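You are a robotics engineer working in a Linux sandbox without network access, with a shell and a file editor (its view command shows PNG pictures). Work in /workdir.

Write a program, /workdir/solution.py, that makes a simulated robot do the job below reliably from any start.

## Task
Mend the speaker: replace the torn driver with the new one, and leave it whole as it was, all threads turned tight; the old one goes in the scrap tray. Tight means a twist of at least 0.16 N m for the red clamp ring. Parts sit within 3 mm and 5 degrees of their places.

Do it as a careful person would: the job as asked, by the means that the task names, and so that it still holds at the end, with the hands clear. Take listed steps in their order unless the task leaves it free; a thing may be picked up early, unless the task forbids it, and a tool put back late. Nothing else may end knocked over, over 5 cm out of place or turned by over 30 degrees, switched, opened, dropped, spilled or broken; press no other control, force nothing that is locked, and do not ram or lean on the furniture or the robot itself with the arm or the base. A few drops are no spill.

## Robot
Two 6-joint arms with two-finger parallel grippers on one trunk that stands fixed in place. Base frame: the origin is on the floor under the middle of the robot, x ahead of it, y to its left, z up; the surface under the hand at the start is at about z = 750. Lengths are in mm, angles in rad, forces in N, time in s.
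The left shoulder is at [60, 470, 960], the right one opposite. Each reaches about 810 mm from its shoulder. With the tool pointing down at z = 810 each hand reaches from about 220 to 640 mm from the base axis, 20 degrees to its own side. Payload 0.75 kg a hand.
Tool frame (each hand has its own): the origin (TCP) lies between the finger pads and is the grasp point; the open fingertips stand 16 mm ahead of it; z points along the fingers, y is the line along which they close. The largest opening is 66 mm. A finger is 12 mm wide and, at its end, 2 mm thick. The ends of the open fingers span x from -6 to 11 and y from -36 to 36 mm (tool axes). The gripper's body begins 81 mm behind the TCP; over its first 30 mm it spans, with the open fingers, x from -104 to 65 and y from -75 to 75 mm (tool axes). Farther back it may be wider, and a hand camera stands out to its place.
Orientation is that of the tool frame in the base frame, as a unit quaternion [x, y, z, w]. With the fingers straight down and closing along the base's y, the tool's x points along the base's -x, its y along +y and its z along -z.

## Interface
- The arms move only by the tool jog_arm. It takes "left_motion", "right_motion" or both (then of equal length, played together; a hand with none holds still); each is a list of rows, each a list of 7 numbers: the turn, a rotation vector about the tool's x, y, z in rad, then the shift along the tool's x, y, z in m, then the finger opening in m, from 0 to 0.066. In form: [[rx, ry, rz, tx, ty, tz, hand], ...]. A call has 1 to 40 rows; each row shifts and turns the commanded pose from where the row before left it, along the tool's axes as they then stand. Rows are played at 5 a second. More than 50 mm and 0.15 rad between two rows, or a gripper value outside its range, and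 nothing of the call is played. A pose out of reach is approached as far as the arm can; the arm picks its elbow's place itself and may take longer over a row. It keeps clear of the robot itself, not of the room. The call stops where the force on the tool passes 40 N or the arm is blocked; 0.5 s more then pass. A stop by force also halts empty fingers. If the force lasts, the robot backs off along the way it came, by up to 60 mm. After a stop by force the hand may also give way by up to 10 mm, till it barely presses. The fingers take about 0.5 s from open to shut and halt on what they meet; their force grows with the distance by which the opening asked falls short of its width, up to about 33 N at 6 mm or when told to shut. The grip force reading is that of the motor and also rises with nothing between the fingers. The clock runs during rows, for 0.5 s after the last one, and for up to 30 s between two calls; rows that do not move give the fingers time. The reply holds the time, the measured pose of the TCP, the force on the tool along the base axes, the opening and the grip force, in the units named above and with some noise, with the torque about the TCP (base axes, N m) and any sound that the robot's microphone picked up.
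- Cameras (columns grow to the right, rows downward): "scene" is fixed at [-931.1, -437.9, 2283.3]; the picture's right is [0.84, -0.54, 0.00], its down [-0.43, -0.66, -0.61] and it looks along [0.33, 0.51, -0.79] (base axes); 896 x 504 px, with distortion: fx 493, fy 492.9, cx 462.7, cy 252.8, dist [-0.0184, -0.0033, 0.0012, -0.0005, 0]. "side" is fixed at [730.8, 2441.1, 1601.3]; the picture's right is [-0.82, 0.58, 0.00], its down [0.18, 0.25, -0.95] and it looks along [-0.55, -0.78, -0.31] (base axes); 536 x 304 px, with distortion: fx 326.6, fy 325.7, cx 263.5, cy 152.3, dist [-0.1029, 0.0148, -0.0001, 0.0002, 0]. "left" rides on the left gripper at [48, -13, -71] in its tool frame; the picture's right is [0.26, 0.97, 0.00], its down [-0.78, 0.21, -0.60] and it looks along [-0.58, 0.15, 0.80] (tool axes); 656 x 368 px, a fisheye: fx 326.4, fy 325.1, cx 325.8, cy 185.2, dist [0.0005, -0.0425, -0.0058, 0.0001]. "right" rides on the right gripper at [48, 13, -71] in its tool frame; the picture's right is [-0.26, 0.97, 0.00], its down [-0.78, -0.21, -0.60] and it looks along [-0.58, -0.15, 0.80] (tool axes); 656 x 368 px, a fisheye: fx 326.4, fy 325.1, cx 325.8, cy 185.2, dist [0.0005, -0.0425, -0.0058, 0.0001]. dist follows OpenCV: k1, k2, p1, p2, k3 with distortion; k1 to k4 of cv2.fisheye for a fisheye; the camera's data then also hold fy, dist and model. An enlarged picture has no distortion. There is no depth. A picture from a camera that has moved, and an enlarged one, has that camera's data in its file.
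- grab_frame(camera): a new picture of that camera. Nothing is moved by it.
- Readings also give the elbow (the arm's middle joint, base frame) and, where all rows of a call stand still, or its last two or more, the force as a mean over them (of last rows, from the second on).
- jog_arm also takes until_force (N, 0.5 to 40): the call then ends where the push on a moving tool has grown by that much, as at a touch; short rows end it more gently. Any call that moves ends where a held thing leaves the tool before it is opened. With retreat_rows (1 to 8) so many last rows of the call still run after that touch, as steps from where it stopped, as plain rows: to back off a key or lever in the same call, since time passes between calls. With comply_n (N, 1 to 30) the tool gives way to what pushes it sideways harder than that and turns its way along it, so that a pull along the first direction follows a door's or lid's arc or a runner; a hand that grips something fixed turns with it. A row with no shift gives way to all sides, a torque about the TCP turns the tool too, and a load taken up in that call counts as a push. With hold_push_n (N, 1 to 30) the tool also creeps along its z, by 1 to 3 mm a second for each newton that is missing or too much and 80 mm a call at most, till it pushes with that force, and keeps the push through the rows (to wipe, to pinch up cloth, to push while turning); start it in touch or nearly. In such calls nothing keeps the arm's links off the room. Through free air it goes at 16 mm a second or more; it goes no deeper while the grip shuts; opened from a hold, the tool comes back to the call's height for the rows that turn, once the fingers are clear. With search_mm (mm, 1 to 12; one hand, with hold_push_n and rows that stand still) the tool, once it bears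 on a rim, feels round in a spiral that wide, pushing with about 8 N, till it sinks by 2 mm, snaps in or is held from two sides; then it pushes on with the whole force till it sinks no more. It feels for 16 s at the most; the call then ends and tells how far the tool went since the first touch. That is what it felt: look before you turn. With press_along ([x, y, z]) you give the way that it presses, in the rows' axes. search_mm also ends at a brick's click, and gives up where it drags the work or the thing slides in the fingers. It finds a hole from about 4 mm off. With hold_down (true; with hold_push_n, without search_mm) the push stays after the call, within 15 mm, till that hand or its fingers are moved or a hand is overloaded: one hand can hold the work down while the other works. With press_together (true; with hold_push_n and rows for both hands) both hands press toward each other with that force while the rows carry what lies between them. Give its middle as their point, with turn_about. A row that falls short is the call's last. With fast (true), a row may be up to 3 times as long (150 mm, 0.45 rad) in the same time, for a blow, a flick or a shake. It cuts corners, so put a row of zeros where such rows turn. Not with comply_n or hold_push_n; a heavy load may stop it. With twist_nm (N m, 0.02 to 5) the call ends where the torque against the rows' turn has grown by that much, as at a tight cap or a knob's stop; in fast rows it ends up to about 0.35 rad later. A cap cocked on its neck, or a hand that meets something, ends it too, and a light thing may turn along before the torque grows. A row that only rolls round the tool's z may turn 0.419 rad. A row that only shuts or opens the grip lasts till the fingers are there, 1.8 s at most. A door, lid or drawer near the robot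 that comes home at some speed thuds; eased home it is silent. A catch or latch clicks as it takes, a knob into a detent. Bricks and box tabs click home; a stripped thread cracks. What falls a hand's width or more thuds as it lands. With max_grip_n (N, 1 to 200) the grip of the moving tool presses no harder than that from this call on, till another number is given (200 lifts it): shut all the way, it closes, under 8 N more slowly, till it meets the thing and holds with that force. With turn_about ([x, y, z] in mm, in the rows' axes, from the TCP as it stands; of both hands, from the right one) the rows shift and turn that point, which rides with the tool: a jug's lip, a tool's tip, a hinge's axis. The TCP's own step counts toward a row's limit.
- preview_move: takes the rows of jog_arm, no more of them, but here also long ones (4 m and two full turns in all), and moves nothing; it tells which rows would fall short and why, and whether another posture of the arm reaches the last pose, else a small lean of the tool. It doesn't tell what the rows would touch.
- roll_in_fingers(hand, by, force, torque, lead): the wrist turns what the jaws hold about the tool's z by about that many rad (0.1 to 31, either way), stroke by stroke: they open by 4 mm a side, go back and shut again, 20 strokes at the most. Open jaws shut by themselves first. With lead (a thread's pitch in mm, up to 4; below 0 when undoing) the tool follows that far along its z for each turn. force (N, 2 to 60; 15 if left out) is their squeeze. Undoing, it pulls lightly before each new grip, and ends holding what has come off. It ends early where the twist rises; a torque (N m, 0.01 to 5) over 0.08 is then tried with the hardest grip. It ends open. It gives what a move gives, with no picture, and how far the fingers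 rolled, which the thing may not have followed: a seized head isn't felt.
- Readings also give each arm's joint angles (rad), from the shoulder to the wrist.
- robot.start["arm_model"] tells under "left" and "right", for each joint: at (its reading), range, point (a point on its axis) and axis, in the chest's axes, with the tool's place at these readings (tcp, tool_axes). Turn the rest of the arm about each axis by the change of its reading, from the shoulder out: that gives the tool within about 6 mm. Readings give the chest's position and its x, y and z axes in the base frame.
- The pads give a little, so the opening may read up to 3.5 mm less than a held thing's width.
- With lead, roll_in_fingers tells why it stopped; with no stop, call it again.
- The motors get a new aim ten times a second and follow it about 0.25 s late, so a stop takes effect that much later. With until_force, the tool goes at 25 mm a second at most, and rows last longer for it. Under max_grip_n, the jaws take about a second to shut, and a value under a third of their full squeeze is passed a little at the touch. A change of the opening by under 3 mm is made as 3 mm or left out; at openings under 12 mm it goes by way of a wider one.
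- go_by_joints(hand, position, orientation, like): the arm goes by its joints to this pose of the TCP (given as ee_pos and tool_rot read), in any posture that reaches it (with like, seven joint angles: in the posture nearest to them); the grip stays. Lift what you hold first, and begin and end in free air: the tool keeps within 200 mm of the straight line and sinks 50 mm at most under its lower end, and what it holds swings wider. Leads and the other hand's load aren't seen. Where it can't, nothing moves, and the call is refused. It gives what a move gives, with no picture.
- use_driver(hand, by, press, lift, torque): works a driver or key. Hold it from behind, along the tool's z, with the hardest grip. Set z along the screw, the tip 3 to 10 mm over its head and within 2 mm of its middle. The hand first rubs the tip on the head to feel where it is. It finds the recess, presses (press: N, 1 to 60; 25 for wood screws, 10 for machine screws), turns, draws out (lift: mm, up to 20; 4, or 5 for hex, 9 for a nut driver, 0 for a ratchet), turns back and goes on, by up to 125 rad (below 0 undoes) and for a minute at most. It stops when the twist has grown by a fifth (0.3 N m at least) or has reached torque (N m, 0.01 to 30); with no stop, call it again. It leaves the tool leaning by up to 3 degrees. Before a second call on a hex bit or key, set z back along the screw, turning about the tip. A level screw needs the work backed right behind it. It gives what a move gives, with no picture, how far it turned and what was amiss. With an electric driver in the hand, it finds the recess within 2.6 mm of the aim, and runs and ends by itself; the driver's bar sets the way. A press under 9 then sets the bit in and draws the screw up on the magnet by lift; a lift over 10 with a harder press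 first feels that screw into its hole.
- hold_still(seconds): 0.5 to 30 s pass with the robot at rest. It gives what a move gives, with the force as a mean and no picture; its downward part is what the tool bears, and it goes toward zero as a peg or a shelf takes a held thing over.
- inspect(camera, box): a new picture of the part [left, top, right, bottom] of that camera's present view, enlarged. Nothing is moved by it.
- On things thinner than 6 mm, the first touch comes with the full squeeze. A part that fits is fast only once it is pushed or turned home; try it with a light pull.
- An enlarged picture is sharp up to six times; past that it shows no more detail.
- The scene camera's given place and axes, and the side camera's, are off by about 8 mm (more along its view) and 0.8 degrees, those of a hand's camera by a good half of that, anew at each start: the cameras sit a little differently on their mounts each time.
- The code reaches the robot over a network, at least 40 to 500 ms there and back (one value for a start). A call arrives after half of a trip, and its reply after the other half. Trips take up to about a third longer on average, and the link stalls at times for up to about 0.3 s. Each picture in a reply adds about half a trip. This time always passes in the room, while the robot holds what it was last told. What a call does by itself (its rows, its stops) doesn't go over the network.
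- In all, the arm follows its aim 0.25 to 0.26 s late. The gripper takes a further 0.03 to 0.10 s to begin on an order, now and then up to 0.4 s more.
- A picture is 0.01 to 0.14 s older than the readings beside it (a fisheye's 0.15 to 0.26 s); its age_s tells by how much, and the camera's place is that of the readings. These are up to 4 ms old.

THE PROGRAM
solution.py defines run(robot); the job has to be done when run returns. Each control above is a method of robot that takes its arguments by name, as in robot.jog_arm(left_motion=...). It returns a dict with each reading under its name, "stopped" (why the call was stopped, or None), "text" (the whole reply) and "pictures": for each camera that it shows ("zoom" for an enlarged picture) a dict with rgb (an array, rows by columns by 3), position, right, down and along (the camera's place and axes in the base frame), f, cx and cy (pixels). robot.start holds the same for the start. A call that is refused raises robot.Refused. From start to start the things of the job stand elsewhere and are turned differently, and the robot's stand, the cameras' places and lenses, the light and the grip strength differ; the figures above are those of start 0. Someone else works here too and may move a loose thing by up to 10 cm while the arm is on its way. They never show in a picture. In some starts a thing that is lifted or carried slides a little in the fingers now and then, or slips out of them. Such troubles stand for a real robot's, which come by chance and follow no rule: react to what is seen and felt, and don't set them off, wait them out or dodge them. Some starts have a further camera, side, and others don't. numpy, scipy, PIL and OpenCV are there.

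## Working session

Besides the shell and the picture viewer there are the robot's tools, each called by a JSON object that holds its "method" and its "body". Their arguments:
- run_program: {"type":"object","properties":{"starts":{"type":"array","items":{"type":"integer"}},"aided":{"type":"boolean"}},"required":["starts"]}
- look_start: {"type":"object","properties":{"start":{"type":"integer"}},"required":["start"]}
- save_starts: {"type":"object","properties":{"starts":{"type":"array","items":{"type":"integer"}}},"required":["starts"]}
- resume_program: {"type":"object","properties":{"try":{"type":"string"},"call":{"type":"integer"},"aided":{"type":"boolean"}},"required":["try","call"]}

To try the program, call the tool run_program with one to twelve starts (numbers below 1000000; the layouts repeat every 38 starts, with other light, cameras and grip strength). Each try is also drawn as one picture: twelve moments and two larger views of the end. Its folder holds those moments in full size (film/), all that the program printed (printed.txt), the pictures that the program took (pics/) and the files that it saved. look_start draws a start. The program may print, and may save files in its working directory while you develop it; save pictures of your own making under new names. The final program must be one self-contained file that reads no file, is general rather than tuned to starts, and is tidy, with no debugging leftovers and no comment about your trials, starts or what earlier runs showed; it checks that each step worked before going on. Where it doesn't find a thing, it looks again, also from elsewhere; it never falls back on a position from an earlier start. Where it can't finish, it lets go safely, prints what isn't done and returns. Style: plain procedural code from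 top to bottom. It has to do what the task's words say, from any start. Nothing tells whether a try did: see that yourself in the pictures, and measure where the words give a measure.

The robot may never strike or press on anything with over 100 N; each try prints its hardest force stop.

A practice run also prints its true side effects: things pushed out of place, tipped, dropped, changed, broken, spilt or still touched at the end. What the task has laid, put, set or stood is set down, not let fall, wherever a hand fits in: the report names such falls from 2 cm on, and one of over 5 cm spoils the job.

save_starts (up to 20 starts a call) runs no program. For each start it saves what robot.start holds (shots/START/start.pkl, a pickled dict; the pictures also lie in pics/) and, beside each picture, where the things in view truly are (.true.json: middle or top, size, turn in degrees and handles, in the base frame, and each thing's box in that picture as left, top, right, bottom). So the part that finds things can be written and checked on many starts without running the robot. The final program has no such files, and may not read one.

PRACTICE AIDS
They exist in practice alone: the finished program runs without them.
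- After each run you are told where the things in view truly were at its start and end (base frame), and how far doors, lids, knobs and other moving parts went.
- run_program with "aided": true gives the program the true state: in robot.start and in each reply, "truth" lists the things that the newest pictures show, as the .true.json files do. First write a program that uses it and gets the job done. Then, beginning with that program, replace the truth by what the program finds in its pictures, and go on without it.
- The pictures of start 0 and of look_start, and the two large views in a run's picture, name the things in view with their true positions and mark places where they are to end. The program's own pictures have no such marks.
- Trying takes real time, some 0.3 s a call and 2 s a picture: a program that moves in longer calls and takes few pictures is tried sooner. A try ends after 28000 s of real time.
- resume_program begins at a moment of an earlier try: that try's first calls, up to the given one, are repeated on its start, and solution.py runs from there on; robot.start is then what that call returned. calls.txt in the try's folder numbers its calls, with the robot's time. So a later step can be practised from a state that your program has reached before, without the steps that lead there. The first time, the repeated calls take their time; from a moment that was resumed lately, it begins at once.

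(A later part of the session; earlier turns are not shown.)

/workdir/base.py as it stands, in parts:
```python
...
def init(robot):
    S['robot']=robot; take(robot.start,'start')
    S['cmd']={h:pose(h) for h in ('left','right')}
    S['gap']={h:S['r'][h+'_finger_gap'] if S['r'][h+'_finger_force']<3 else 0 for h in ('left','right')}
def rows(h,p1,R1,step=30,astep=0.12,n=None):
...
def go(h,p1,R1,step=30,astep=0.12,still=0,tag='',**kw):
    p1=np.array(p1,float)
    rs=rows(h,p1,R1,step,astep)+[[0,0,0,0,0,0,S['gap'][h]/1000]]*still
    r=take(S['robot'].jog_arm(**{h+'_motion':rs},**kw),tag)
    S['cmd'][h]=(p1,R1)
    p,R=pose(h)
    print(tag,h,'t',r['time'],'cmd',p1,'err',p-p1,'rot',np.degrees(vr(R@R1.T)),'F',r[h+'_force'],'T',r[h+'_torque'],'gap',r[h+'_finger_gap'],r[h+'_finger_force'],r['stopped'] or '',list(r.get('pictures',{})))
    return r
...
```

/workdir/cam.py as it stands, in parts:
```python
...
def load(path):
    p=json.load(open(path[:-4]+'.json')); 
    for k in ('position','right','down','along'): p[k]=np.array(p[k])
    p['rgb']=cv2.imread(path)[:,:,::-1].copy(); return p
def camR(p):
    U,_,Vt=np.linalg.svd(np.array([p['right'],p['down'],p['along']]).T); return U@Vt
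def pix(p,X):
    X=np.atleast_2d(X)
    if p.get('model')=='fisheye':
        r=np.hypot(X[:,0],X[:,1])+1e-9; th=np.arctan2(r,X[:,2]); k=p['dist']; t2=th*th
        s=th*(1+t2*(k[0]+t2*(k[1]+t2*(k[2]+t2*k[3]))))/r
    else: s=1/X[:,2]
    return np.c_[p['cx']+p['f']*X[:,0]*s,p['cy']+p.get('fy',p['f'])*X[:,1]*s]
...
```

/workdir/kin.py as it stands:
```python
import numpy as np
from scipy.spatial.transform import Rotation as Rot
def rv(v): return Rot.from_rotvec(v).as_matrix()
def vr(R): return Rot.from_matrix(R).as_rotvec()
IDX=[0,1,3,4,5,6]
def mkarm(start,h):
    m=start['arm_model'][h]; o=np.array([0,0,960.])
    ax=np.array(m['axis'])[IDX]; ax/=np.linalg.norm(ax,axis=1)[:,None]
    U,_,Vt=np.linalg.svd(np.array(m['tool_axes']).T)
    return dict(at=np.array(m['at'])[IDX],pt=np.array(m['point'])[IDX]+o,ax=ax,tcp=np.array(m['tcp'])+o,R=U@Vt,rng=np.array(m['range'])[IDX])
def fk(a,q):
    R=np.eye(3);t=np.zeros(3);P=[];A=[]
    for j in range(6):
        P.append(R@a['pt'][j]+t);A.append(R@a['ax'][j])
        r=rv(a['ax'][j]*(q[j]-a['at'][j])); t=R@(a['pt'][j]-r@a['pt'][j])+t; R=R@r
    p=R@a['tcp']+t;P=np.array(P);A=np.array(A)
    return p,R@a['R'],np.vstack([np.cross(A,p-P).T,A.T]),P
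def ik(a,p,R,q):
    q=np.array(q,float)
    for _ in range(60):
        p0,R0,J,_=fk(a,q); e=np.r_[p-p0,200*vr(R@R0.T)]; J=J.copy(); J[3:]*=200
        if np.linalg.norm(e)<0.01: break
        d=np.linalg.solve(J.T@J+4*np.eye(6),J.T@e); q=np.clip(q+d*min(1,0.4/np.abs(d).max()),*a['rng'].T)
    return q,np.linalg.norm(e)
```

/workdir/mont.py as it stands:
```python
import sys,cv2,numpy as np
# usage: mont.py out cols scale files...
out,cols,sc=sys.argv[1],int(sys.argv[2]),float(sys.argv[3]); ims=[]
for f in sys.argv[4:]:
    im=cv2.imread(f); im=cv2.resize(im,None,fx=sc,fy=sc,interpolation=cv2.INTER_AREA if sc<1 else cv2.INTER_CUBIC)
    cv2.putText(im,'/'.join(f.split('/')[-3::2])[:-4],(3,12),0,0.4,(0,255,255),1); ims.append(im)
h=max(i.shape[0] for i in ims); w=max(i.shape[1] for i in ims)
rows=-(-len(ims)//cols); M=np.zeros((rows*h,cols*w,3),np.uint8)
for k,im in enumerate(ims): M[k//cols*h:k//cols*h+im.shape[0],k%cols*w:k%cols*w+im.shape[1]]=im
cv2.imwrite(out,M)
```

{"method": "run_program", "body": {"starts": [0,1,3,4], "aided": true}}

```text
start 0: the program ran to its end; ended at 105 s after 90 calls; force stops 0; side effects: none; picture: runs/007_start0/film.png
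truly, at the start (base frame, mm): black speaker housing middle [356.0, 71.0, 777.0], turned -88.0 degrees; new driver middle [371.0, -64.0, 769.0], turned -63.0 degrees; grey speaker grille middle [356.0, 71.0, 800.0], turned -88.0 degrees; scrap top [418.0, -215.0, 761.0], turned -90.0 degrees; teal kit board middle [448.0, -5.0, 758.0], turned -90.0 degrees; scrap tray middle [418.0, -215.0, 768.0], turned -90.0 degrees
truly, at the end (base frame, mm): black speaker housing middle [356.0, 71.0, 777.0], turned -88.0 degrees; new driver middle [371.0, -64.0, 769.0], turned -63.0 degrees; grey speaker grille middle [356.0, 71.0, 800.0], turned -88.0 degrees; scrap top [418.0, -215.0, 761.0], turned -90.0 degrees; scrap tray middle [418.0, -215.0, 768.0], turned -90.0 degrees; teal kit board middle [448.0, -5.0, 758.0], turned -90.0 degrees; yellow cloth middle [704.0, 422.0, 772.0], its own corners [[594.0, 391.0, 751.0], [717.0, 386.0, 751.0], [748.0, 503.0, 751.0], [675.0, 368.0, 772.0]], 18% lying open
 [-5.8, -6.6, 1.8] T [-0.12, 0.06, 0.03] gap 9.9 0.1  []
grip right t 65.4 cmd [ 400. -130.  900.] err [ 0.5 -0.6  4.4] rot [ 0.39 -0.44 -0.2 ] F [-5.3, -5.8, 0.5] T [-0.08, 0.04, 0.03] gap 66.0 0.1  []
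pose right t 69.5 cmd [361.79  20.04 909.15] err [ 1.91 -1.74  4.55] rot [ 0.14 -0.12 -0.46] F [-2.5, -4.2, 1.0] T [-0.34, 0.15, -0.03] gap 66.0 0.0  []
pose right t 71.6 cmd [367.12  34.55 934.15] err [ 0.98 -1.35  0.15] rot [-0.35  0.19 -0.17] F [-6.0, -10.6, -1.3] T [-0.06, 0.06, -0.02] gap 66.0 0.0  []
pose right t 73.4 cmd [344.86  22.04 903.2 ] err [  1.54  -2.24 -17.6 ] rot [-1.89  0.57  0.24] F [14.1, 22.9, 0.7] T [-0.33, 0.12, 0.05] gap 66.0 0.1  []
pose right t 75.5 cmd [331.09  23.79 928.2 ] err [  2.11  -0.09 -17.2 ] rot [-1.75  0.45 -0.13] F [12.9, 22.3, 2.1] T [-0.17, -0.02, 0.03] gap 66.0 0.2  []
pose right t 77.8 cmd [329.25   2.43 903.2 ] err [ -0.55  -0.13 -14.7 ] rot [-1.5   0.59  0.07] F [10.6, 17.0, -0.8] T [-0.27, 0.27, -0.02] gap 66.0 0.0  []
pose right t 80.9 cmd [279.78  43.16 967.9 ] err [ 1.42 -1.76  4.  ] rot [ 0.42 -0.5   0.15] F [-8.3, -21.5, -6.9] T [0.3, -0.11, 0.05] gap 66.0 0.1  []
pose right t 83.3 cmd [277.88  67.06 992.9 ] err [1.32 0.24 4.4 ] rot [ 0.29 -0.26 -0.3 ] F [2.1, 3.8, 3.6] T [-0.19, 0.14, -0.03] gap 66.0 0.0  []
pose right t 86.0 cmd [324.89 -16.04 941.94] err [  0.81   0.54 -13.14] rot [-1.47  0.4  -0.25] F [10.7, 18.9, 1.8] T [-0.31, 0.07, 0.02] gap 66.0 0.1  []
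pose right t 88.7 cmd [295.3    1.61 966.94] err [ 1.9  -1.81  5.06] rot [ 0.04 -0.72  0.15] F [-9.8, -18.1, -5.9] T [0.25, -0.22, 0.0] gap 66.0 0.0  []
pose right t 91.2 cmd [283.59  28.91 941.94] err [1.71 0.49 9.26] rot [ 0.6  -0.76  0.21] F [1.6, 3.2, 3.8] T [-0.28, 0.2, 0.04] gap 66.0 0.1  []
pose right t 93.1 cmd [348.53  -6.95 970.2 ] err [-1.03 -0.15  4.3 ] rot [ 0.33 -0.58 -0.29] F [-13.6, -19.7, -6.6] T [0.32, -0.16, -0.04] gap 66.0 0.1  []
pose right t 95.5 cmd [327.64 -10.27 995.2 ] err [  2.06   1.17 -14.  ] rot [-1.66  0.62  0.03] F [12.6, 20.7, 4.6] T [-0.23, 0.24, 0.06] gap 66.0 0.1  []
pose right t 97.8 cmd [315.81 -27.2  970.2 ] err [  1.79   0.2  -12.5 ] rot [-1.23  0.35 -0.23] F [10.0, 17.3, 3.0] T [-0.18, 0.18, 0.03] gap 66.0 0.0  []
pose right t 101.5 cmd [275.06  54.3  976.22] err [ 2.24 -0.3   4.48] rot [-0.09 -0.58  0.1 ] F [-6.7, -17.7, -4.5] T [0.14, -0.09, 0.0] gap 66.0 0.1  []
park right t 104.9 cmd [ 380. -300.  950.] err [ 1.3  2.7 -5. ] rot [ 0.02  0.83 -0.27] F [12.9, 6.7, 1.2] T [-0.19, 0.24, 0.01] gap 66.0 0.2  []

start 1: the program ran to its end; ended at 106 s after 86 calls; force stops 0; side effects: none; picture: runs/007_start1/film.png
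truly, at the start (base frame, mm): black speaker housing middle [426.0, -55.0, 777.0], turned -96.0 degrees; new driver middle [351.0, 127.0, 769.0], turned -129.0 degrees; grey speaker grille middle [426.0, -55.0, 800.0], turned -96.0 degrees; scrap top [407.0, -209.0, 761.0], turned -91.0 degrees; teal kit board middle [441.0, 0.0, 758.0], turned -91.0 degrees; scrap tray middle [407.0, -209.0, 768.0], turned -91.0 degrees
truly, at the end (base frame, mm): black speaker housing middle [426.0, -55.0, 777.0], turned -96.0 degrees; new driver middle [351.0, 127.0, 769.0], turned -129.0 degrees; grey speaker grille middle [426.0, -55.0, 800.0], turned -96.0 degrees; scrap top [407.0, -209.0, 761.0], turned -91.0 degrees; scrap tray middle [407.0, -209.0, 768.0], turned -91.0 degrees; teal kit board middle [441.0, 0.0, 758.0], turned -91.0 degrees; yellow cloth middle [704.0, 422.0, 772.0], its own corners [[594.0, 391.0, 751.0], [717.0, 386.0, 751.0], [748.0, 503.0, 751.0], [675.0, 368.0, 772.0]], 18% lying open
truly, parts that move: spares box lid flap turns from 90 (shut) to 0 (open) degrees: 0 at the start, 0 to 0 on the way, 0 at the end
0.13, 0.06] gap 65.8 0.0  []
pose right t 63.9 cmd [373.43 -67.68 935.15] err [  1.47  -0.72 -12.95] rot [-1.4   0.87 -0.32] F [7.5, 8.4, -1.3] T [0.0, 0.03, 0.02] gap 65.8 0.0  []
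pose right t 66.0 cmd [369.56 -63.02 960.15] err [ 0.74 -1.58  3.65] rot [ 0.16  0.03 -0.21] F [-9.9, -14.2, -4.8] T [0.26, -0.07, 0.04] gap 65.8 0.0  []
pose right t 68.2 cmd [367.71 -58.61 935.15] err [ 0.89 -0.19  6.85] rot [ 0.24 -0.06  0.04] F [-0.9, -0.3, 4.7] T [-0.21, 0.19, 0.01] gap 65.8 0.1  []
pose right t 71.5 cmd [400.38 -17.24 936.35] err [-1.28  0.74  2.45] rot [-0.2  -0.1   0.66] F [-13.4, -16.6, -4.1] T [0.06, -0.2, 0.0] gap 65.8 0.1  []
pose right t 73.7 cmd [388.74 -13.91 961.35] err [ 0.16  0.11 -0.95] rot [-0.28 -0.09 -0.29] F [-10.8, -14.3, -5.8] T [0.17, -0.23, -0.06] gap 65.8 0.2  []
pose right t 76.4 cmd [361.21  10.36 936.35] err [ 2.99 -1.06 -3.25] rot [-0.62 -0.11 -0.13] F [7.0, 10.8, 3.5] T [-0.27, 0.08, 0.06] gap 65.8 0.1  []
pose right t 78.6 cmd [364.67 -46.21 948.82] err [ -2.37   1.71 -15.62] rot [-1.48  1.13 -0.14] F [12.9, 18.4, 1.5] T [-0.16, 0.24, 0.0] gap 65.8 0.1  []
pose right t 81.2 cmd [336.97 -59.58 973.82] err [  1.93   1.58 -14.52] rot [-0.98  0.62 -0.18] F [10.9, 13.9, 0.9] T [0.26, -0.09, 0.04] gap 65.8 0.1  []
pose right t 83.5 cmd [334.75 -79.74 948.82] err [ -0.45   1.24 -13.12] rot [-1.29  1.09  0.44] F [9.7, 13.4, 0.7] T [-0.17, 0.24, 0.0] gap 65.8 0.1  []
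pose right t 89.9 cmd [ 475.73 -126.27  931.22] err [-1.03  1.17  2.38] rot [ 0.05 -0.13 -0.29] F [-13.7, -10.5, -3.2] T [0.05, -0.28, -0.05] gap 65.8 0.1  []
pose right t 92.5 cmd [ 498.05 -150.04  956.22] err [-1.65  2.54  1.18] rot [ 0.44  0.05 -0.05] F [-16.7, -11.5, -4.9] T [0.24, -0.2, 0.02] gap 65.8 0.0  []
pose right t 94.8 cmd [ 508.02 -169.74  931.22] err [-1.52  1.24  2.58] rot [ 0.49  0.24 -0.27] F [-19.2, -12.4, -3.9] T [0.21, -0.18, -0.02] gap 65.8 0.1  []
pose right t 97.4 cmd [416.68 -75.84 949.75] err [  0.22  -0.46 -13.95] rot [-1.29  1.17 -0.24] F [-3.0, -4.0, -4.9] T [0.28, -0.09, 0.06] gap 65.8 0.1  []
pose right t 99.8 cmd [402.4  -88.91 974.75] err [  2.2   -0.79 -16.75] rot [-1.2   1.49 -0.25] F [1.4, 0.5, -4.9] T [0.26, -0.12, 0.04] gap 65.8 0.2  []
pose right t 102.3 cmd [ 421.86 -110.56  949.75] err [ -0.66   0.76 -14.05] rot [-1.41  1.07 -0.03] F [12.6, 15.3, 1.4] T [-0.23, 0.09, -0.03] gap 65.8 0.0  []
park right t 105.9 cmd [ 380. -300.  950.] err [ 1.6  2.6 -7.7] rot [-0.17  1.14  0.54] F [10.1, 5.6, 0.0] T [-0.16, 0.11, 0.04] gap 65.8 0.1  []

start 3: the program ran to its end; ended at 112 s after 88 calls; force stops 0; side effects: none; picture: runs/007_start3/film.png
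truly, at the start (base frame, mm): black speaker housing middle [444.0, 24.0, 777.0], turned -120.0 degrees; new driver middle [394.0, 208.0, 769.0], turned -117.0 degrees; grey speaker grille middle [444.0, 24.0, 800.0], turned -120.0 degrees; scrap top [402.0, -221.0, 761.0], turned -90.0 degrees; teal kit board middle [433.0, -11.0, 758.0], turned -90.0 degrees; scrap tray middle [402.0, -221.0, 768.0], turned -90.0 degrees
truly, at the end (base frame, mm): black speaker housing middle [444.0, 24.0, 777.0], turned -120.0 degrees; new driver middle [394.0, 208.0, 769.0], turned -117.0 degrees; grey speaker grille middle [444.0, 24.0, 800.0], turned -120.0 degrees; scrap top [402.0, -221.0, 761.0], turned -90.0 degrees; scrap tray middle [402.0, -221.0, 768.0], turned -90.0 degrees; teal kit board middle [433.0, -11.0, 758.0], turned -90.0 degrees; yellow cloth middle [704.0, 422.0, 772.0], its own corners [[594.0, 391.0, 751.0], [717.0, 386.0, 751.0], [748.0, 503.0, 751.0], [675.0, 368.0, 772.0]], 18% lying open
truly, parts that move: spares box lid flap turns from 90 (shut) to 0 (open) degrees: 0 at the start, 0 to 0 on the way, 0 at the end; spares box lid turns from 90 (shut) to 0 (open) degrees: -0 at the start, -0 to -0 on the way, -0 at the end
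 T [-0.16, 0.23, -0.03] gap 65.9 0.0  []
pose right t 72.5 cmd [412.02 -18.45 890.02] err [-1.82  1.55  5.08] rot [ 0.25 -0.06 -0.21] F [-11.0, -13.5, -0.8] T [0.24, -0.05, -0.04] gap 65.9 0.0  []
pose right t 75.0 cmd [407.44   4.91 915.02] err [ 0.06 -0.91  4.08] rot [0.22 0.11 0.03] F [-11.4, -16.3, -3.0] T [0.24, -0.08, 0.05] gap 65.9 0.1  []
pose right t 77.5 cmd [431.46  -3.88 890.02] err [-0.86  0.68  4.58] rot [ 0.27 -0.16 -0.05] F [-13.5, -17.1, -2.1] T [0.18, -0.17, 0.02] gap 65.9 0.0  []
pose right t 79.6 cmd [389.57 -42.68 944.73] err [ -0.37  -0.02 -16.73] rot [-1.21  1.02 -0.2 ] F [12.1, 15.8, -0.1] T [-0.05, -0.05, -0.02] gap 65.9 0.1  []
pose right t 82.0 cmd [379.7  -19.93 969.73] err [ 0.4  -1.87  3.17] rot [ 0.43 -0.13 -0.03] F [-9.7, -16.0, -4.7] T [0.24, -0.06, 0.06] gap 65.9 0.1  []
pose right t 84.5 cmd [388.18 -39.19 944.73] err [-0.48  1.19  5.57] rot [ 0.41 -0.43  0.19] F [-3.7, -3.4, 0.2] T [0.1, -0.22, 0.03] gap 65.9 0.0  []
pose right t 86.8 cmd [422.21 -73.38 947.  ] err [ -0.91   0.88 -14.9 ] rot [-1.22  1.07  0.07] F [11.6, 11.7, -0.1] T [-0.12, 0.05, 0.02] gap 65.9 0.0  []
pose right t 89.7 cmd [451.28 -51.81 972.  ] err [-1.08  0.21  4.7 ] rot [ 0.14 -0.11 -0.26] F [-15.5, -13.3, -5.5] T [0.07, -0.25, -0.06] gap 65.9 0.1  []
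pose right t 92.4 cmd [477.01 -71.35 947.  ] err [-1.51  1.45  6.2 ] rot [ 0.79 -0.15 -0.07] F [3.3, 3.3, 4.8] T [-0.1, 0.26, -0.01] gap 65.9 0.1  []
pose right t 94.8 cmd [398.21 -19.27 945.72] err [0.39 0.17 5.58] rot [0.12 0.03 0.09] F [-7.3, -11.1, -2.5] T [0.07, 0.06, 0.0] gap 65.9 0.1  []
pose right t 97.7 cmd [377.16   7.46 970.72] err [  1.74   0.44 -12.22] rot [-1.16  0.66 -0.16] F [12.7, 17.4, 4.6] T [-0.17, 0.2, -0.02] gap 65.9 0.0  []
pose right t 100.6 cmd [348.75 -12.2  945.72] err [  0.45  -0.3  -16.12] rot [-1.45  1.04 -0.33] F [12.2, 17.6, 0.8] T [-0.15, 0.17, -0.02] gap 65.9 0.1  []
pose right t 103.6 cmd [451.79 -55.32 927.28] err [-1.19 -0.58  5.72] rot [ 0.31 -0.35 -0.16] F [-14.3, -13.3, -2.9] T [0.11, -0.26, -0.07] gap 65.9 0.2  []
pose right t 106.3 cmd [429.21 -74.73 952.28] err [ -0.61   0.93 -14.48] rot [-1.1   1.25  0.11] F [11.7, 10.5, 1.1] T [-0.26, 0.1, 0.11] gap 65.9 0.0  []
pose right t 109.0 cmd [420.45 -96.29 927.28] err [ -1.85   0.89 -13.88] rot [-0.63  1.18 -0.01] F [13.1, 12.2, -0.9] T [-0.08, 0.21, 0.07] gap 65.9 0.1  []
park right t 112.0 cmd [ 380. -300.  950.] err [-0.9  3.8 -7.3] rot [0.39 0.81 0.31] F [9.7, 6.4, -2.1] T [0.19, -0.18, -0.06] gap 65.9 0.0  []

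start 4: the program ran to its end; ended at 147 s after 94 calls; force stops 0; side effects: none; picture: runs/007_start4/film.png
truly, at the start (base frame, mm): black speaker housing middle [360.0, -32.0, 777.0], turned -134.0 degrees; new driver middle [318.0, 93.0, 769.0], turned -72.0 degrees; grey speaker grille middle [360.0, -32.0, 800.0], turned -134.0 degrees; scrap top [408.0, -219.0, 761.0], turned -90.0 degrees; teal kit board middle [438.0, -9.0, 758.0], turned -90.0 degrees; scrap tray middle [408.0, -219.0, 768.0], turned -90.0 degrees; leaflet middle [742.0, -4.0, 883.0], turned -89.0 degrees
truly, at the end (base frame, mm): black speaker housing middle [360.0, -32.0, 777.0], turned -134.0 degrees; new driver middle [318.0, 93.0, 769.0], turned -72.0 degrees; grey speaker grille middle [360.0, -32.0, 800.0], turned -134.0 degrees; scrap top [408.0, -219.0, 761.0], turned -90.0 degrees; scrap tray middle [408.0, -219.0, 768.0], turned -90.0 degrees; teal kit board middle [438.0, -9.0, 758.0], turned -90.0 degrees; yellow cloth middle [704.0, 422.0, 772.0], its own corners [[594.0, 391.0, 751.0], [718.0, 385.0, 751.0], [748.0, 502.0, 751.0], [675.0, 368.0, 772.0]], 18% lying open
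 0.13, 0.01] gap 65.6 0.0  []
pose right t 92.4 cmd [321.7  -35.34 888.43] err [ 1.2  -0.66  2.97] rot [ 0.31 -0.34  0.36] F [-5.6, -13.1, -0.8] T [0.3, -0.07, 0.06] gap 65.6 0.1  []
pose right t 95.0 cmd [322.93 -33.14 913.43] err [ 0.67 -0.86  2.87] rot [ 0.36 -0.13 -0.08] F [-7.3, -14.1, -1.8] T [0.28, -0.02, -0.02] gap 65.6 0.1  []
pose right t 98.0 cmd [316.64  -5.79 888.43] err [ 1.06 -1.51  3.07] rot [-0.28 -0.36  0.23] F [-6.3, -14.6, -0.3] T [-0.03, -0.06, 0.04] gap 65.6 0.0  []
pose right t 104.2 cmd [353.07 -64.1  971.64] err [  0.13   1.4  -17.94] rot [-1.77  0.93  0.09] F [3.8, 6.2, -3.4] T [0.13, 0.01, -0.02] gap 65.6 0.0  []
pose right t 107.4 cmd [325.23 -83.99 996.64] err [  2.87   2.49 -13.74] rot [-1.26  0.49  0.35] F [8.6, 13.7, 0.5] T [0.24, -0.11, 0.1] gap 65.6 0.0  []
pose right t 110.2 cmd [307.2  -69.41 971.64] err [  2.1    0.71 -12.34] rot [-1.76  0.52  0.12] F [8.2, 16.6, 1.5] T [-0.28, 0.06, -0.01] gap 65.6 0.2  []
pose right t 113.2 cmd [345.16 -86.78 911.4 ] err [ -0.26  -0.02 -13.1 ] rot [-1.4   0.65  0.44] F [10.4, 13.5, -0.5] T [-0.28, 0.12, 0.07] gap 65.6 0.0  []
pose right t 116.1 cmd [336.1  -63.79 936.4 ] err [ 0.3  -1.01  3.8 ] rot [ 0.44 -0.37  0.15] F [-7.1, -11.5, -2.7] T [0.22, -0.08, 0.02] gap 65.6 0.0  []
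pose right t 118.8 cmd [356.17 -56.71 911.4 ] err [ 0.13 -0.29  3.9 ] rot [ 0.22 -0.54  0.34] F [-7.7, -11.5, -0.5] T [0.06, -0.14, 0.0] gap 65.6 0.1  []
pose right t 124.5 cmd [300.84 -13.34 960.27] err [  0.46  -0.56 -12.47] rot [-1.25  0.35  0.29] F [-1.8, -3.4, -4.9] T [0.28, -0.03, 0.04] gap 65.6 0.1  []
pose right t 127.3 cmd [318.47  -3.41 985.27] err [-0.27  0.81  3.43] rot [0.13 0.15 0.27] F [-11.8, -20.8, -7.2] T [0.26, -0.03, 0.09] gap 65.6 0.1  []
pose right t 130.0 cmd [328.54  -6.84 960.27] err [-1.24  1.74  3.23] rot [ 0.38 -0.02  0.58] F [1.9, 6.2, 5.5] T [-0.2, 0.22, 0.07] gap 65.6 0.1  []
pose right t 136.4 cmd [354.59 -89.65 950.86] err [  0.61   0.85 -13.46] rot [-1.2   0.63  0.12] F [7.7, 11.3, -0.2] T [-0.04, -0.11, -0.03] gap 65.6 0.1  []
pose right t 139.4 cmd [361.01 -62.35 975.86] err [-0.51 -1.15  2.74] rot [ 0.25 -0.   -0.15] F [-10.4, -14.8, -4.2] T [0.26, -0.04, 0.01] gap 65.6 0.1  []
pose right t 142.6 cmd [389.04 -34.83 950.86] err [-1.34  0.13  3.84] rot [ 0.35 -0.25  0.02] F [-14.6, -17.8, -4.6] T [0.24, -0.14, 0.01] gap 65.6 0.0  []
park right t 146.4 cmd [ 380. -300.  950.] err [ 0.5  2.6 -6. ] rot [-0.17  1.14  0.79] F [10.9, 5.7, 0.9] T [-0.18, 0.19, 0.05] gap 65.6 0.1  []
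```

```bash
cd /workdir; ls runs
```

```text
003_start0
004_start0
005_start0
006_start0
007_start0
007_start1
007_start3
007_start4
```

```bash
cd /workdir; python3 -c "import matplotlib; print(matplotlib.__version__)"; cat > fit2.py <<'EOF'
import pickle,re,sys
from kin import *
np.set_printoptions(precision=1, suppress=True, linewidth=190)
for run in ('007_start0','007_start1','007_start3','007_start4'):
    L=pickle.load(open(f'runs/{run}/log.pkl','rb'))
    for h in ('left','right'):
        a=mkarm(L[0][1],h); qp=None; D=[];M=[];Q=[]
        for tag,r in L:
            if 'time' not in r: continue
            q=np.array(r[h+'_joint angles'])[IDX]
            if 'cmd' in r and r['cmd'][0]==h:
                qc,e=ik(a,r['cmd'][1],r['cmd'][2],q)
                qm,e=ik(a,np.array(r[h+'_ee_pos']),Rot.from_quat(r[h+'_tool_rot']).as_matrix(),q)
                D.append((qc-qm)*1000);M.append(q-qp);Q.append(q)
            qp=q
        D=np.array(D);M=np.array(M);Q=np.array(Q)
        s=f'{run} {h:5s}'
        for j in range(6):
            for sg in (-1,1):
                m=M[:,j]*sg>0.008
                s+=f' {D[m,j].mean():5.1f}±{D[m,j].std():3.1f}'
            s+=' |'
        print(s)
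        if run=='007_start0':
            for d,m,q in zip(D,M,Q): print('     ',d,(m*1000).round(),q.round(1))
EOF
python3 fit2.py
```

```text
007_start0 left   -3.7±1.0   1.9±0.6 | -32.9±1.1   9.3±2.2 |  -4.5±3.0  10.2±3.1 |  -0.6±1.7   3.9±1.4 |  -8.0±3.2  -0.2±3.3 |  -3.0±2.3   2.3±2.5 |
      [  1.9 -31.5  10.6   1.2  -4.6  -3.9] [  208.  -280.   312.  -213.  -246. -1114.] [ 0.9  0.5  1.3 -0.1  1.5 -0.7]
      [ 2.  11.7 -8.4  0.3  1.4 -2. ] [  49.   60. -223. -100.  146.   14.] [ 1.   0.5  1.1 -0.2  1.6 -0.7]
      [-2.5  9.2  7.2  0.6 -9.3  3.6] [   0.   35.    9.   -5. -134.   61.] [ 1.   0.6  1.1 -0.2  1.5 -0.6]
      [  1.2 -24.3   5.8  -1.5   5.3  -2.5] [  -2.    0.   36.  -84.   65. -630.] [ 1.   0.6  1.1 -0.3  1.5 -1.2]
      [ -4.5 -32.8  -5.4   3.    0.7   0.4] [-39. -18. -38.  42.  50.  -3.] [ 0.9  0.5  1.1 -0.2  1.6 -1.3]
      [ -5.3 -30.   14.4   4.1 -12.1  -1. ] [-64.  -5.  61.  56. -80. -51.] [ 0.9  0.5  1.2 -0.2  1.5 -1.3]
      [-1.8  9.3 12.   4.4 -9.1 -7.6] [  -2.   28.   61.  119. -164. -154.] [ 0.9  0.6  1.2 -0.   1.4 -1.5]
      [  2.9 -32.5  -1.7   2.3  -9.8   5.8] [ 26.   0.   4.   9. -21.  32.] [ 0.9  0.6  1.2 -0.   1.3 -1.4]
      [-2.4 11.3 -7.1 -0.  -6.4  5.4] [ -8.  21. -21.   5.  -4.  33.] [ 0.9  0.6  1.2 -0.   1.3 -1.4]
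      [  3.1 -34.1  -3.8  -1.6  -1.5   0.9] [   0.  -61.   -5.  -91.  144. -129.] [ 0.9  0.5  1.2 -0.1  1.5 -1.5]
      [-2.6  7.3 -2.5 -3.2 -0.7 -1.5] [ -27.   19. -187.  -23.  151.  -23.] [ 0.9  0.5  1.  -0.1  1.6 -1.5]
      [-3.9  5.   0.6  4.2 -3.1  1.4] [ -8.  71. -40.  60.   4.  11.] [ 0.9  0.6  1.  -0.1  1.6 -1.5]
      [ 0.9 -6.1 11.6  6.4 -6.7 -0.7] [  76.    0.  258.   17. -157. 1209.] [ 0.9  0.6  1.2 -0.1  1.5 -0.3]
      [ -3.5 -34.1  13.4   5.2  -4.7  -5.2] [   0. -103.  136.   61.   14.  -63.] [ 0.9  0.5  1.4 -0.   1.5 -0.4]
      [-4.1 11.  -6.6  4.7  2.9 -3.8] [-55.  74. -87.  12.  28. -36.] [ 0.9  0.6  1.3  0.   1.5 -0.4]
      [  1.4 -32.   11.7   2.1 -10.4   2.7] [ 209. -142.  251. -136. -365. 1555.] [ 1.1  0.4  1.5 -0.1  1.1  1.1]
      [ -3.1 -24.9  -1.8   1.3  -4.8  -2.5] [-38.  -1. -84.  51.  44. -30.] [ 1.1  0.4  1.4 -0.1  1.2  1.1]
      [ 2.5 11.7  5.2 -1.4 -1.7  2.5] [  71.    7.   18.  -59. -109.   37.] [ 1.1  0.4  1.5 -0.1  1.1  1.1]
007_start0 right  -2.7±0.6   1.2±1.2 | -34.5±5.1   3.7±13.2 |  11.1±24.5  12.6±5.6 |   3.7±2.5   8.2±1.6 |  -7.1±4.2  -7.5±16.3 |  -4.0±3.0   2.5±2.9 |
      [ 4.2  7.6  0.7  0.6 -5.  -4. ] [  278.   115.  -285.  -110.  -195. -1063.] [ 1.   0.8  0.7  0.   1.5 -0.6]
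      [  2.5  -5.6  11.6   0.5 -13.   -0.7] [ 16.   4. -70. -21. -11. -26.] [ 1.   0.9  0.7  0.   1.5 -0.7]
      [  1.5 -38.7  14.6   8.3  -9.6   4.6] [ 13. -11. 177.  17. -63.  96.] [ 1.   0.8  0.8  0.   1.4 -0.6]
      [  0.3 -41.5  20.5   8.7  -9.2  -3.1] [ 14. -70.  49.  23. -17.   4.] [ 1.   0.8  0.9  0.1  1.4 -0.6]
      [ -2.5 -32.4   9.7   5.5  -4.9  -3.1] [ -10. -151.  357.    2. -304.  -26.] [ 1.   0.6  1.2  0.1  1.1 -0.6]
      [  1.8  17.1 -18.3   4.9  11.6   4.3] [ 145.   99. -467. -103.  452. 1127.] [ 1.2  0.7  0.8 -0.   1.6  0.5]
      [  1.  -14.5  42.8   3.7 -22.2  -0.4] [  47.  176. -409.  -86.  194.  -44.] [ 1.2  0.9  0.4 -0.1  1.8  0.5]
      [ -2.1 -31.4  11.3   7.7  -5.2  -7.7] [-194. -286.  747.  157. -389. -900.] [ 1.   0.6  1.1  0.   1.4 -0.4]
      [ 0.8  9.4  0.9 10.7 -4.   3.1] [  46.    9. -159.   42.  176.   14.] [ 1.1  0.6  0.9  0.1  1.6 -0.4]
      [-0.2 11.  10.6  7.3 -6.6  3. ] [  62.   17.   42.  -50. -154.   24.] [ 1.1  0.6  1.   0.   1.4 -0.4]
      [ -3.5  14.1 -11.    5.7   7.5  -8. ] [-136.   54. -179.   12.  194. -408.] [ 1.   0.7  0.8  0.   1.6 -0.8]
      [  0.  -37.   18.9   5.7 -12.4   0.4] [ 25. -64.  94.   3. -36.  99.] [ 1.   0.6  0.9  0.   1.6 -0.7]
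      [  0.8 -26.2   2.8   5.3   1.6  -3.6] [ 28. -68. 195. -68. -98. 116.] [ 1.1  0.6  1.1 -0.   1.5 -0.6]
      [  0.3 -18.6  51.3  10.5 -30.2   5.6] [ 132.  345. -708.    0.  354. 1326.] [ 1.2  0.9  0.4 -0.   1.8  0.8]
007_start1 left   -3.3±1.3   1.7±1.4 | -35.0±4.3  -1.0±4.3 |  10.4±10.7   9.5±9.0 |  -0.6±1.9   4.1±2.3 |  -9.6±5.4  -7.2±6.4 |  -3.0±2.0   2.2±3.0 |
007_start1 right  -2.8±1.7   3.0±1.7 | -33.4±1.6  -2.2±10.2 |   3.8±6.4  11.0±5.1 |  -3.4±3.3   3.5±2.1 |  -9.3±3.4  -2.3±5.6 |  -5.1±3.8   0.9±4.4 |
007_start3 left   -3.7±0.5   0.6±2.0 | -38.4±4.0  -8.5±8.6 |  23.2±15.1  13.0±5.6 |   0.7±2.4   1.3±1.5 | -13.5±7.7 -11.2±6.8 |  -0.5±4.3   4.4±1.7 |
007_start3 right  -1.9±1.0   2.4±0.9 | -31.4±3.1   8.2±5.2 |   2.0±11.5   4.0±5.4 |  -2.9±2.7   1.1±1.7 |  -2.9±5.4  -4.9±8.6 |  -3.7±2.3   1.0±2.1 |
007_start4 left   -2.6±1.5   3.3±1.3 | -28.2±5.7  11.4±3.6 |  -5.4±7.0   8.2±3.2 |  -0.7±1.7   5.5±3.7 |  -5.4±3.5  -0.5±5.3 |   0.0±4.7   7.0±1.9 |
007_start4 right  -2.3±0.6   1.4±1.2 | -33.9±3.5   7.2±6.4 |  -0.8±10.4   9.3±3.9 |   0.1±2.4   5.3±1.7 |  -2.2±4.7   0.4±6.9 |  -1.3±2.3   4.7±1.5 |Traceback (most recent call last):
  File "<string>", line 1, in <module>
    import matplotlib; print(matplotlib.__version__)
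    ^^^^^^^^^^^^^^^^^
ModuleNotFoundError: No module named 'matplotlib'
```

```bash
cd /workdir; P=runs/007_start0/pics; ls $P/*zoom.png; python3 mont.py tmp/m.png 2 1 $(ls $P/*zoom.png | sed -n '1p;3p;4p;6p')
```

```text
runs/007_start0/pics/007_zoom.png
runs/007_start0/pics/010_zoom.png
runs/007_start0/pics/013_zoom.png
runs/007_start0/pics/063_zoom.png
runs/007_start0/pics/066_zoom.png
runs/007_start0/pics/070_zoom.png
```

View /workdir/tmp/m.png

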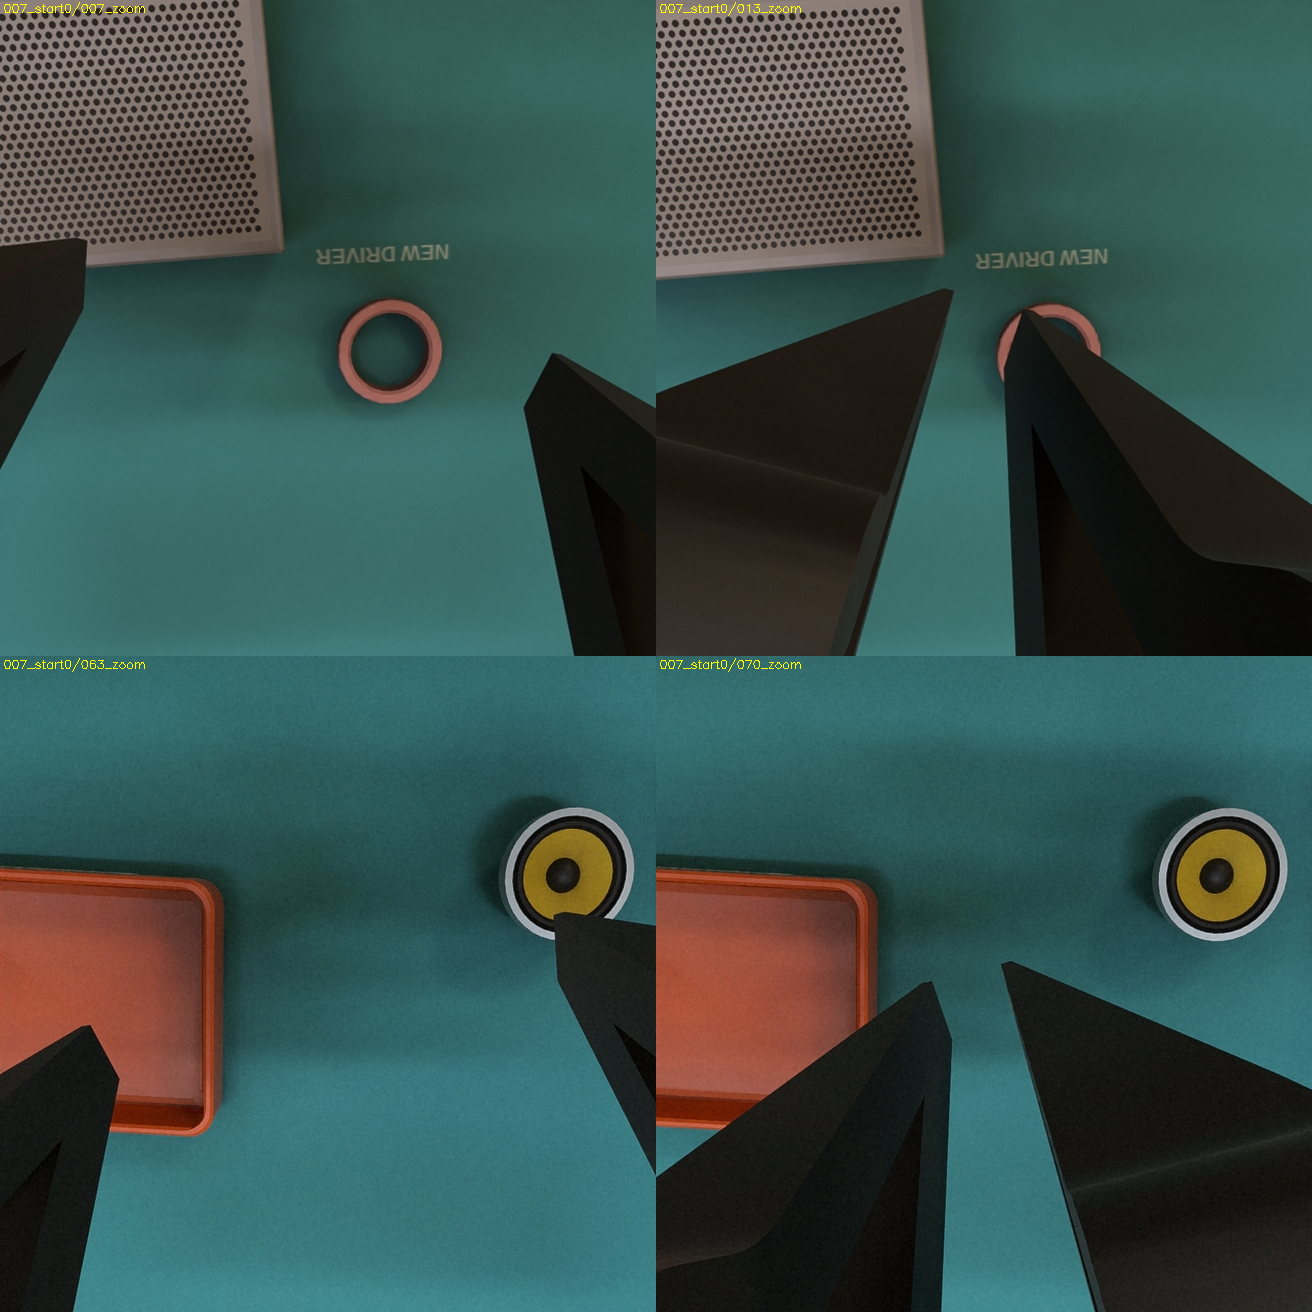

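```bash
cd /workdir; cat > fit3.py <<'EOF'
import pickle
from cam import *
from kin import rv,vr
from scipy.optimize import least_squares
from scipy.spatial import ConvexHull
from scipy.ndimage import map_coordinates
data=[]
def nominal(r,p,h):
    Rt=Rot.from_quat(r[h+'_tool_rot']).as_matrix()
    return Rt.T@(p['position']-np.array(r[h+'_ee_pos'])),Rt.T@camR(p)
noms={'left':[],'right':[]}
for s in range(38):
    d=pickle.load(open(f'shots/{s}/start.pkl','rb'))
    for h in noms:
        Rt=np.array(d['arm_model'][h]['tool_axes']).T; p=d['pictures'][h]
        t,R=nominal(d,p,h); noms[h].append(np.r_[t,vr(Rt.T@camR(p))])
for h in noms: print(h,np.mean(noms[h],0).round(4).tolist(),np.std(noms[h],0).round(4).tolist())
NOM={h:np.mean(noms[h],0) for h in noms}
for run in ('007_start0','007_start1','007_start3','007_start4'):
    L=pickle.load(open(f'runs/{run}/log.pkl','rb')); last=None
    for tag,r in L:
        if 'time' in r: last=r
        if tag.startswith('finger') and 'zoom' in r['pictures']:
            p=r['pictures']['zoom']; h='left' if p['position'][1]>0 else 'right'
            data.append(dict(run=run,h=h,p=p,gap=last[h+'_finger_gap']))
keys=sorted({(d['run'],d['h']) for d in data})
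def hullpts(m,gap,sg):
    xa,xb,t,xc,xd,T,xe,xf,zo,y0=m
    V=np.array([[xa,0,16],[xb,0,16],[xa,t,16+zo],[xb,t,16+zo],[xc,y0,-14],[xd,y0,-14],[xe,T,-14],[xf,T,-14]],float)
    V[:,1]=sg*(V[:,1]+gap/2); return V
def poly(d,m,c,sg):
    t=NOM[d['h']][:3]+c[:3]; R=rv(NOM[d['h']][3:])@rv(c[3:])
    uv=pix(d['p'],(hullpts(m,d['gap'],sg)-t)@R); H=ConvexHull(uv).vertices
    return uv[H],H
m=np.array([6,-6,2,11,-11,14,11,-11,0,0.]); C={k:np.zeros(6) for k in keys}
def edges(d,m,c,L):
    im=cv2.GaussianBlur(d['p']['rgb'].astype(np.float32),(0,0),1.0); g=im.max(2); out=[]
    for sg in (1,-1):
        P,H=poly(d,m,c,sg)
        for i in range(len(P)):
            j=(i+1)%len(P)
            if H[i]>3 and H[j]>3: continue
            a,b=P[i],P[j]; n=np.array([b[1]-a[1],a[0]-b[0]]); ln=np.linalg.norm(n); n/=ln
            for s in np.arange(3,ln-2,3 if ln<80 else 8):
                x=a+(b-a)*s/ln
                if not(L+2<x[0]<654-L and L+2<x[1]<654-L): continue
                o=np.arange(-L,L+1); q=x+o[:,None]*n; v=map_coordinates(g,[q[:,1],q[:,0]],order=1); dv=np.gradient(v); k=np.argmax(dv[1:-1])+1
                if dv[k]<5 or v[max(k-3,0)]>70: continue
                den=dv[k-1]-2*dv[k]+dv[k+1]; sub=0.5*(dv[k-1]-dv[k+1])/den if den<0 else 0
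                out.append((sg,H[i],H[j],*(x+(o[k]+sub)*n)))
    return np.array(out)
def res(x,E):
    m=x[:10]; out=[]
    for d,e in zip(data,E):
        i=keys.index((d['run'],d['h'])); c=x[10+6*i:16+6*i]
        t=NOM[d['h']][:3]+c[:3]; R=rv(NOM[d['h']][3:])@rv(c[3:])
        for sg in (1,-1):
            uv=pix(d['p'],(hullpts(m,d['gap'],sg)-t)@R); f=e[e[:,0]==sg]
            a=uv[f[:,1].astype(int)];b=uv[f[:,2].astype(int)]; n=np.c_[b[:,1]-a[:,1],a[:,0]-b[:,0]]; n/=np.linalg.norm(n,axis=1)[:,None]
            out.append(((f[:,3:]-a)*n).sum(1))
    c=x[10:].reshape(-1,6)
    return np.concatenate(out+[(c/[2.5,2.5,2.5,.005,.005,.005]).ravel(),(m-[6,-6,2,11,-11,14,11,-11,0,0.])/5])
x=np.r_[m,np.zeros(6*len(keys))]
for L in (40,30,20,10,6,4):
    E=[edges(d,x[:10],x[10+6*keys.index((d['run'],d['h'])):][:6],L) for d in data]
    s=least_squares(res,x,args=(E,),loss='soft_l1',f_scale=L/8,x_scale='jac',max_nfev=15); x=s.x
    print(L,x[:10],np.median(np.abs(s.fun)),len(s.fun))
for k,c in zip(keys,x[10:].reshape(-1,6)): print(k,c[:3],np.degrees(c[3:]))
ims=[]
for d in data[:6]:
    im=d['p']['rgb'][:,:,::-1].copy()
    for sg in (1,-1): cv2.polylines(im,[(poly(d,x[:10],x[10+6*keys.index((d['run'],d['h'])):][:6],sg)[0]*16).astype(np.int32)],True,(0,0,255),1,cv2.LINE_AA,4)
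    ims.append(im[200:])
cv2.imwrite('tmp/m.png',np.vstack([np.hstack(ims[:2]),np.hstack(ims[4:6])]))
EOF
python3 fit3.py
```

```text
left [47.9845, -12.718, -70.8217, -0.544, -0.4183, 1.2641] [0.2128, 0.192, 0.1831, 0.001, 0.0008, 0.001]
right [48.0586, 12.8013, -70.4951, -0.4484, -0.5822, 1.759] [0.3512, 0.3156, 0.3115, 0.001, 0.0009, 0.0009]
40 [  6.47  -4.     2.64  15.36 -13.35  15.67  11.96 -11.    -1.42   2.4 ] 0.6950113613057951 2255
30 [  8.93  -1.39   2.15  14.28 -11.55  15.18  14.44 -11.    -1.01   2.76] 0.34691369711579423 2993
20 [  8.51  -1.65   1.73  14.57 -11.87  14.97  14.37 -11.    -0.23   2.8 ] 0.2750933812854033 3097
10 [  8.07  -1.99   1.54  13.2  -12.22  15.03  14.02 -11.     0.19   2.79] 0.2386816218053962 3136
6 [  7.67  -2.39   1.51  12.29 -12.62  15.05  13.62 -11.     0.22   2.79] 0.22622580553747262 3148
4 [  7.31  -2.74   1.5   11.85 -13.    15.04  13.26 -11.     0.25   2.8 ] 0.22563294521321797 3186
('007_start0', 'left') [ 0.74 -0.24 -1.43] [0.07 0.85 0.28]
('007_start0', 'right') [ 2.48  0.92 -0.59] [ 0.07  0.37 -0.05]
('007_start1', 'left') [-6.94  3.    6.83] [ 0.14  0.63 -0.22]
('007_start1', 'right') [-3.4  -1.57  6.06] [0.   0.05 0.46]
('007_start3', 'left') [ 2.66  1.76 -5.11] [ 0.18  0.26 -0.01]
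('007_start3', 'right') [ 1.39 -0.47  3.06] [-0.06 -0.24  0.31]
('007_start4', 'left') [-6.3  -5.37  3.19] [0.2  0.93 0.17]
('007_start4', 'right') [-4.32 -1.18  2.77] [-0.25  0.1   0.27]
```

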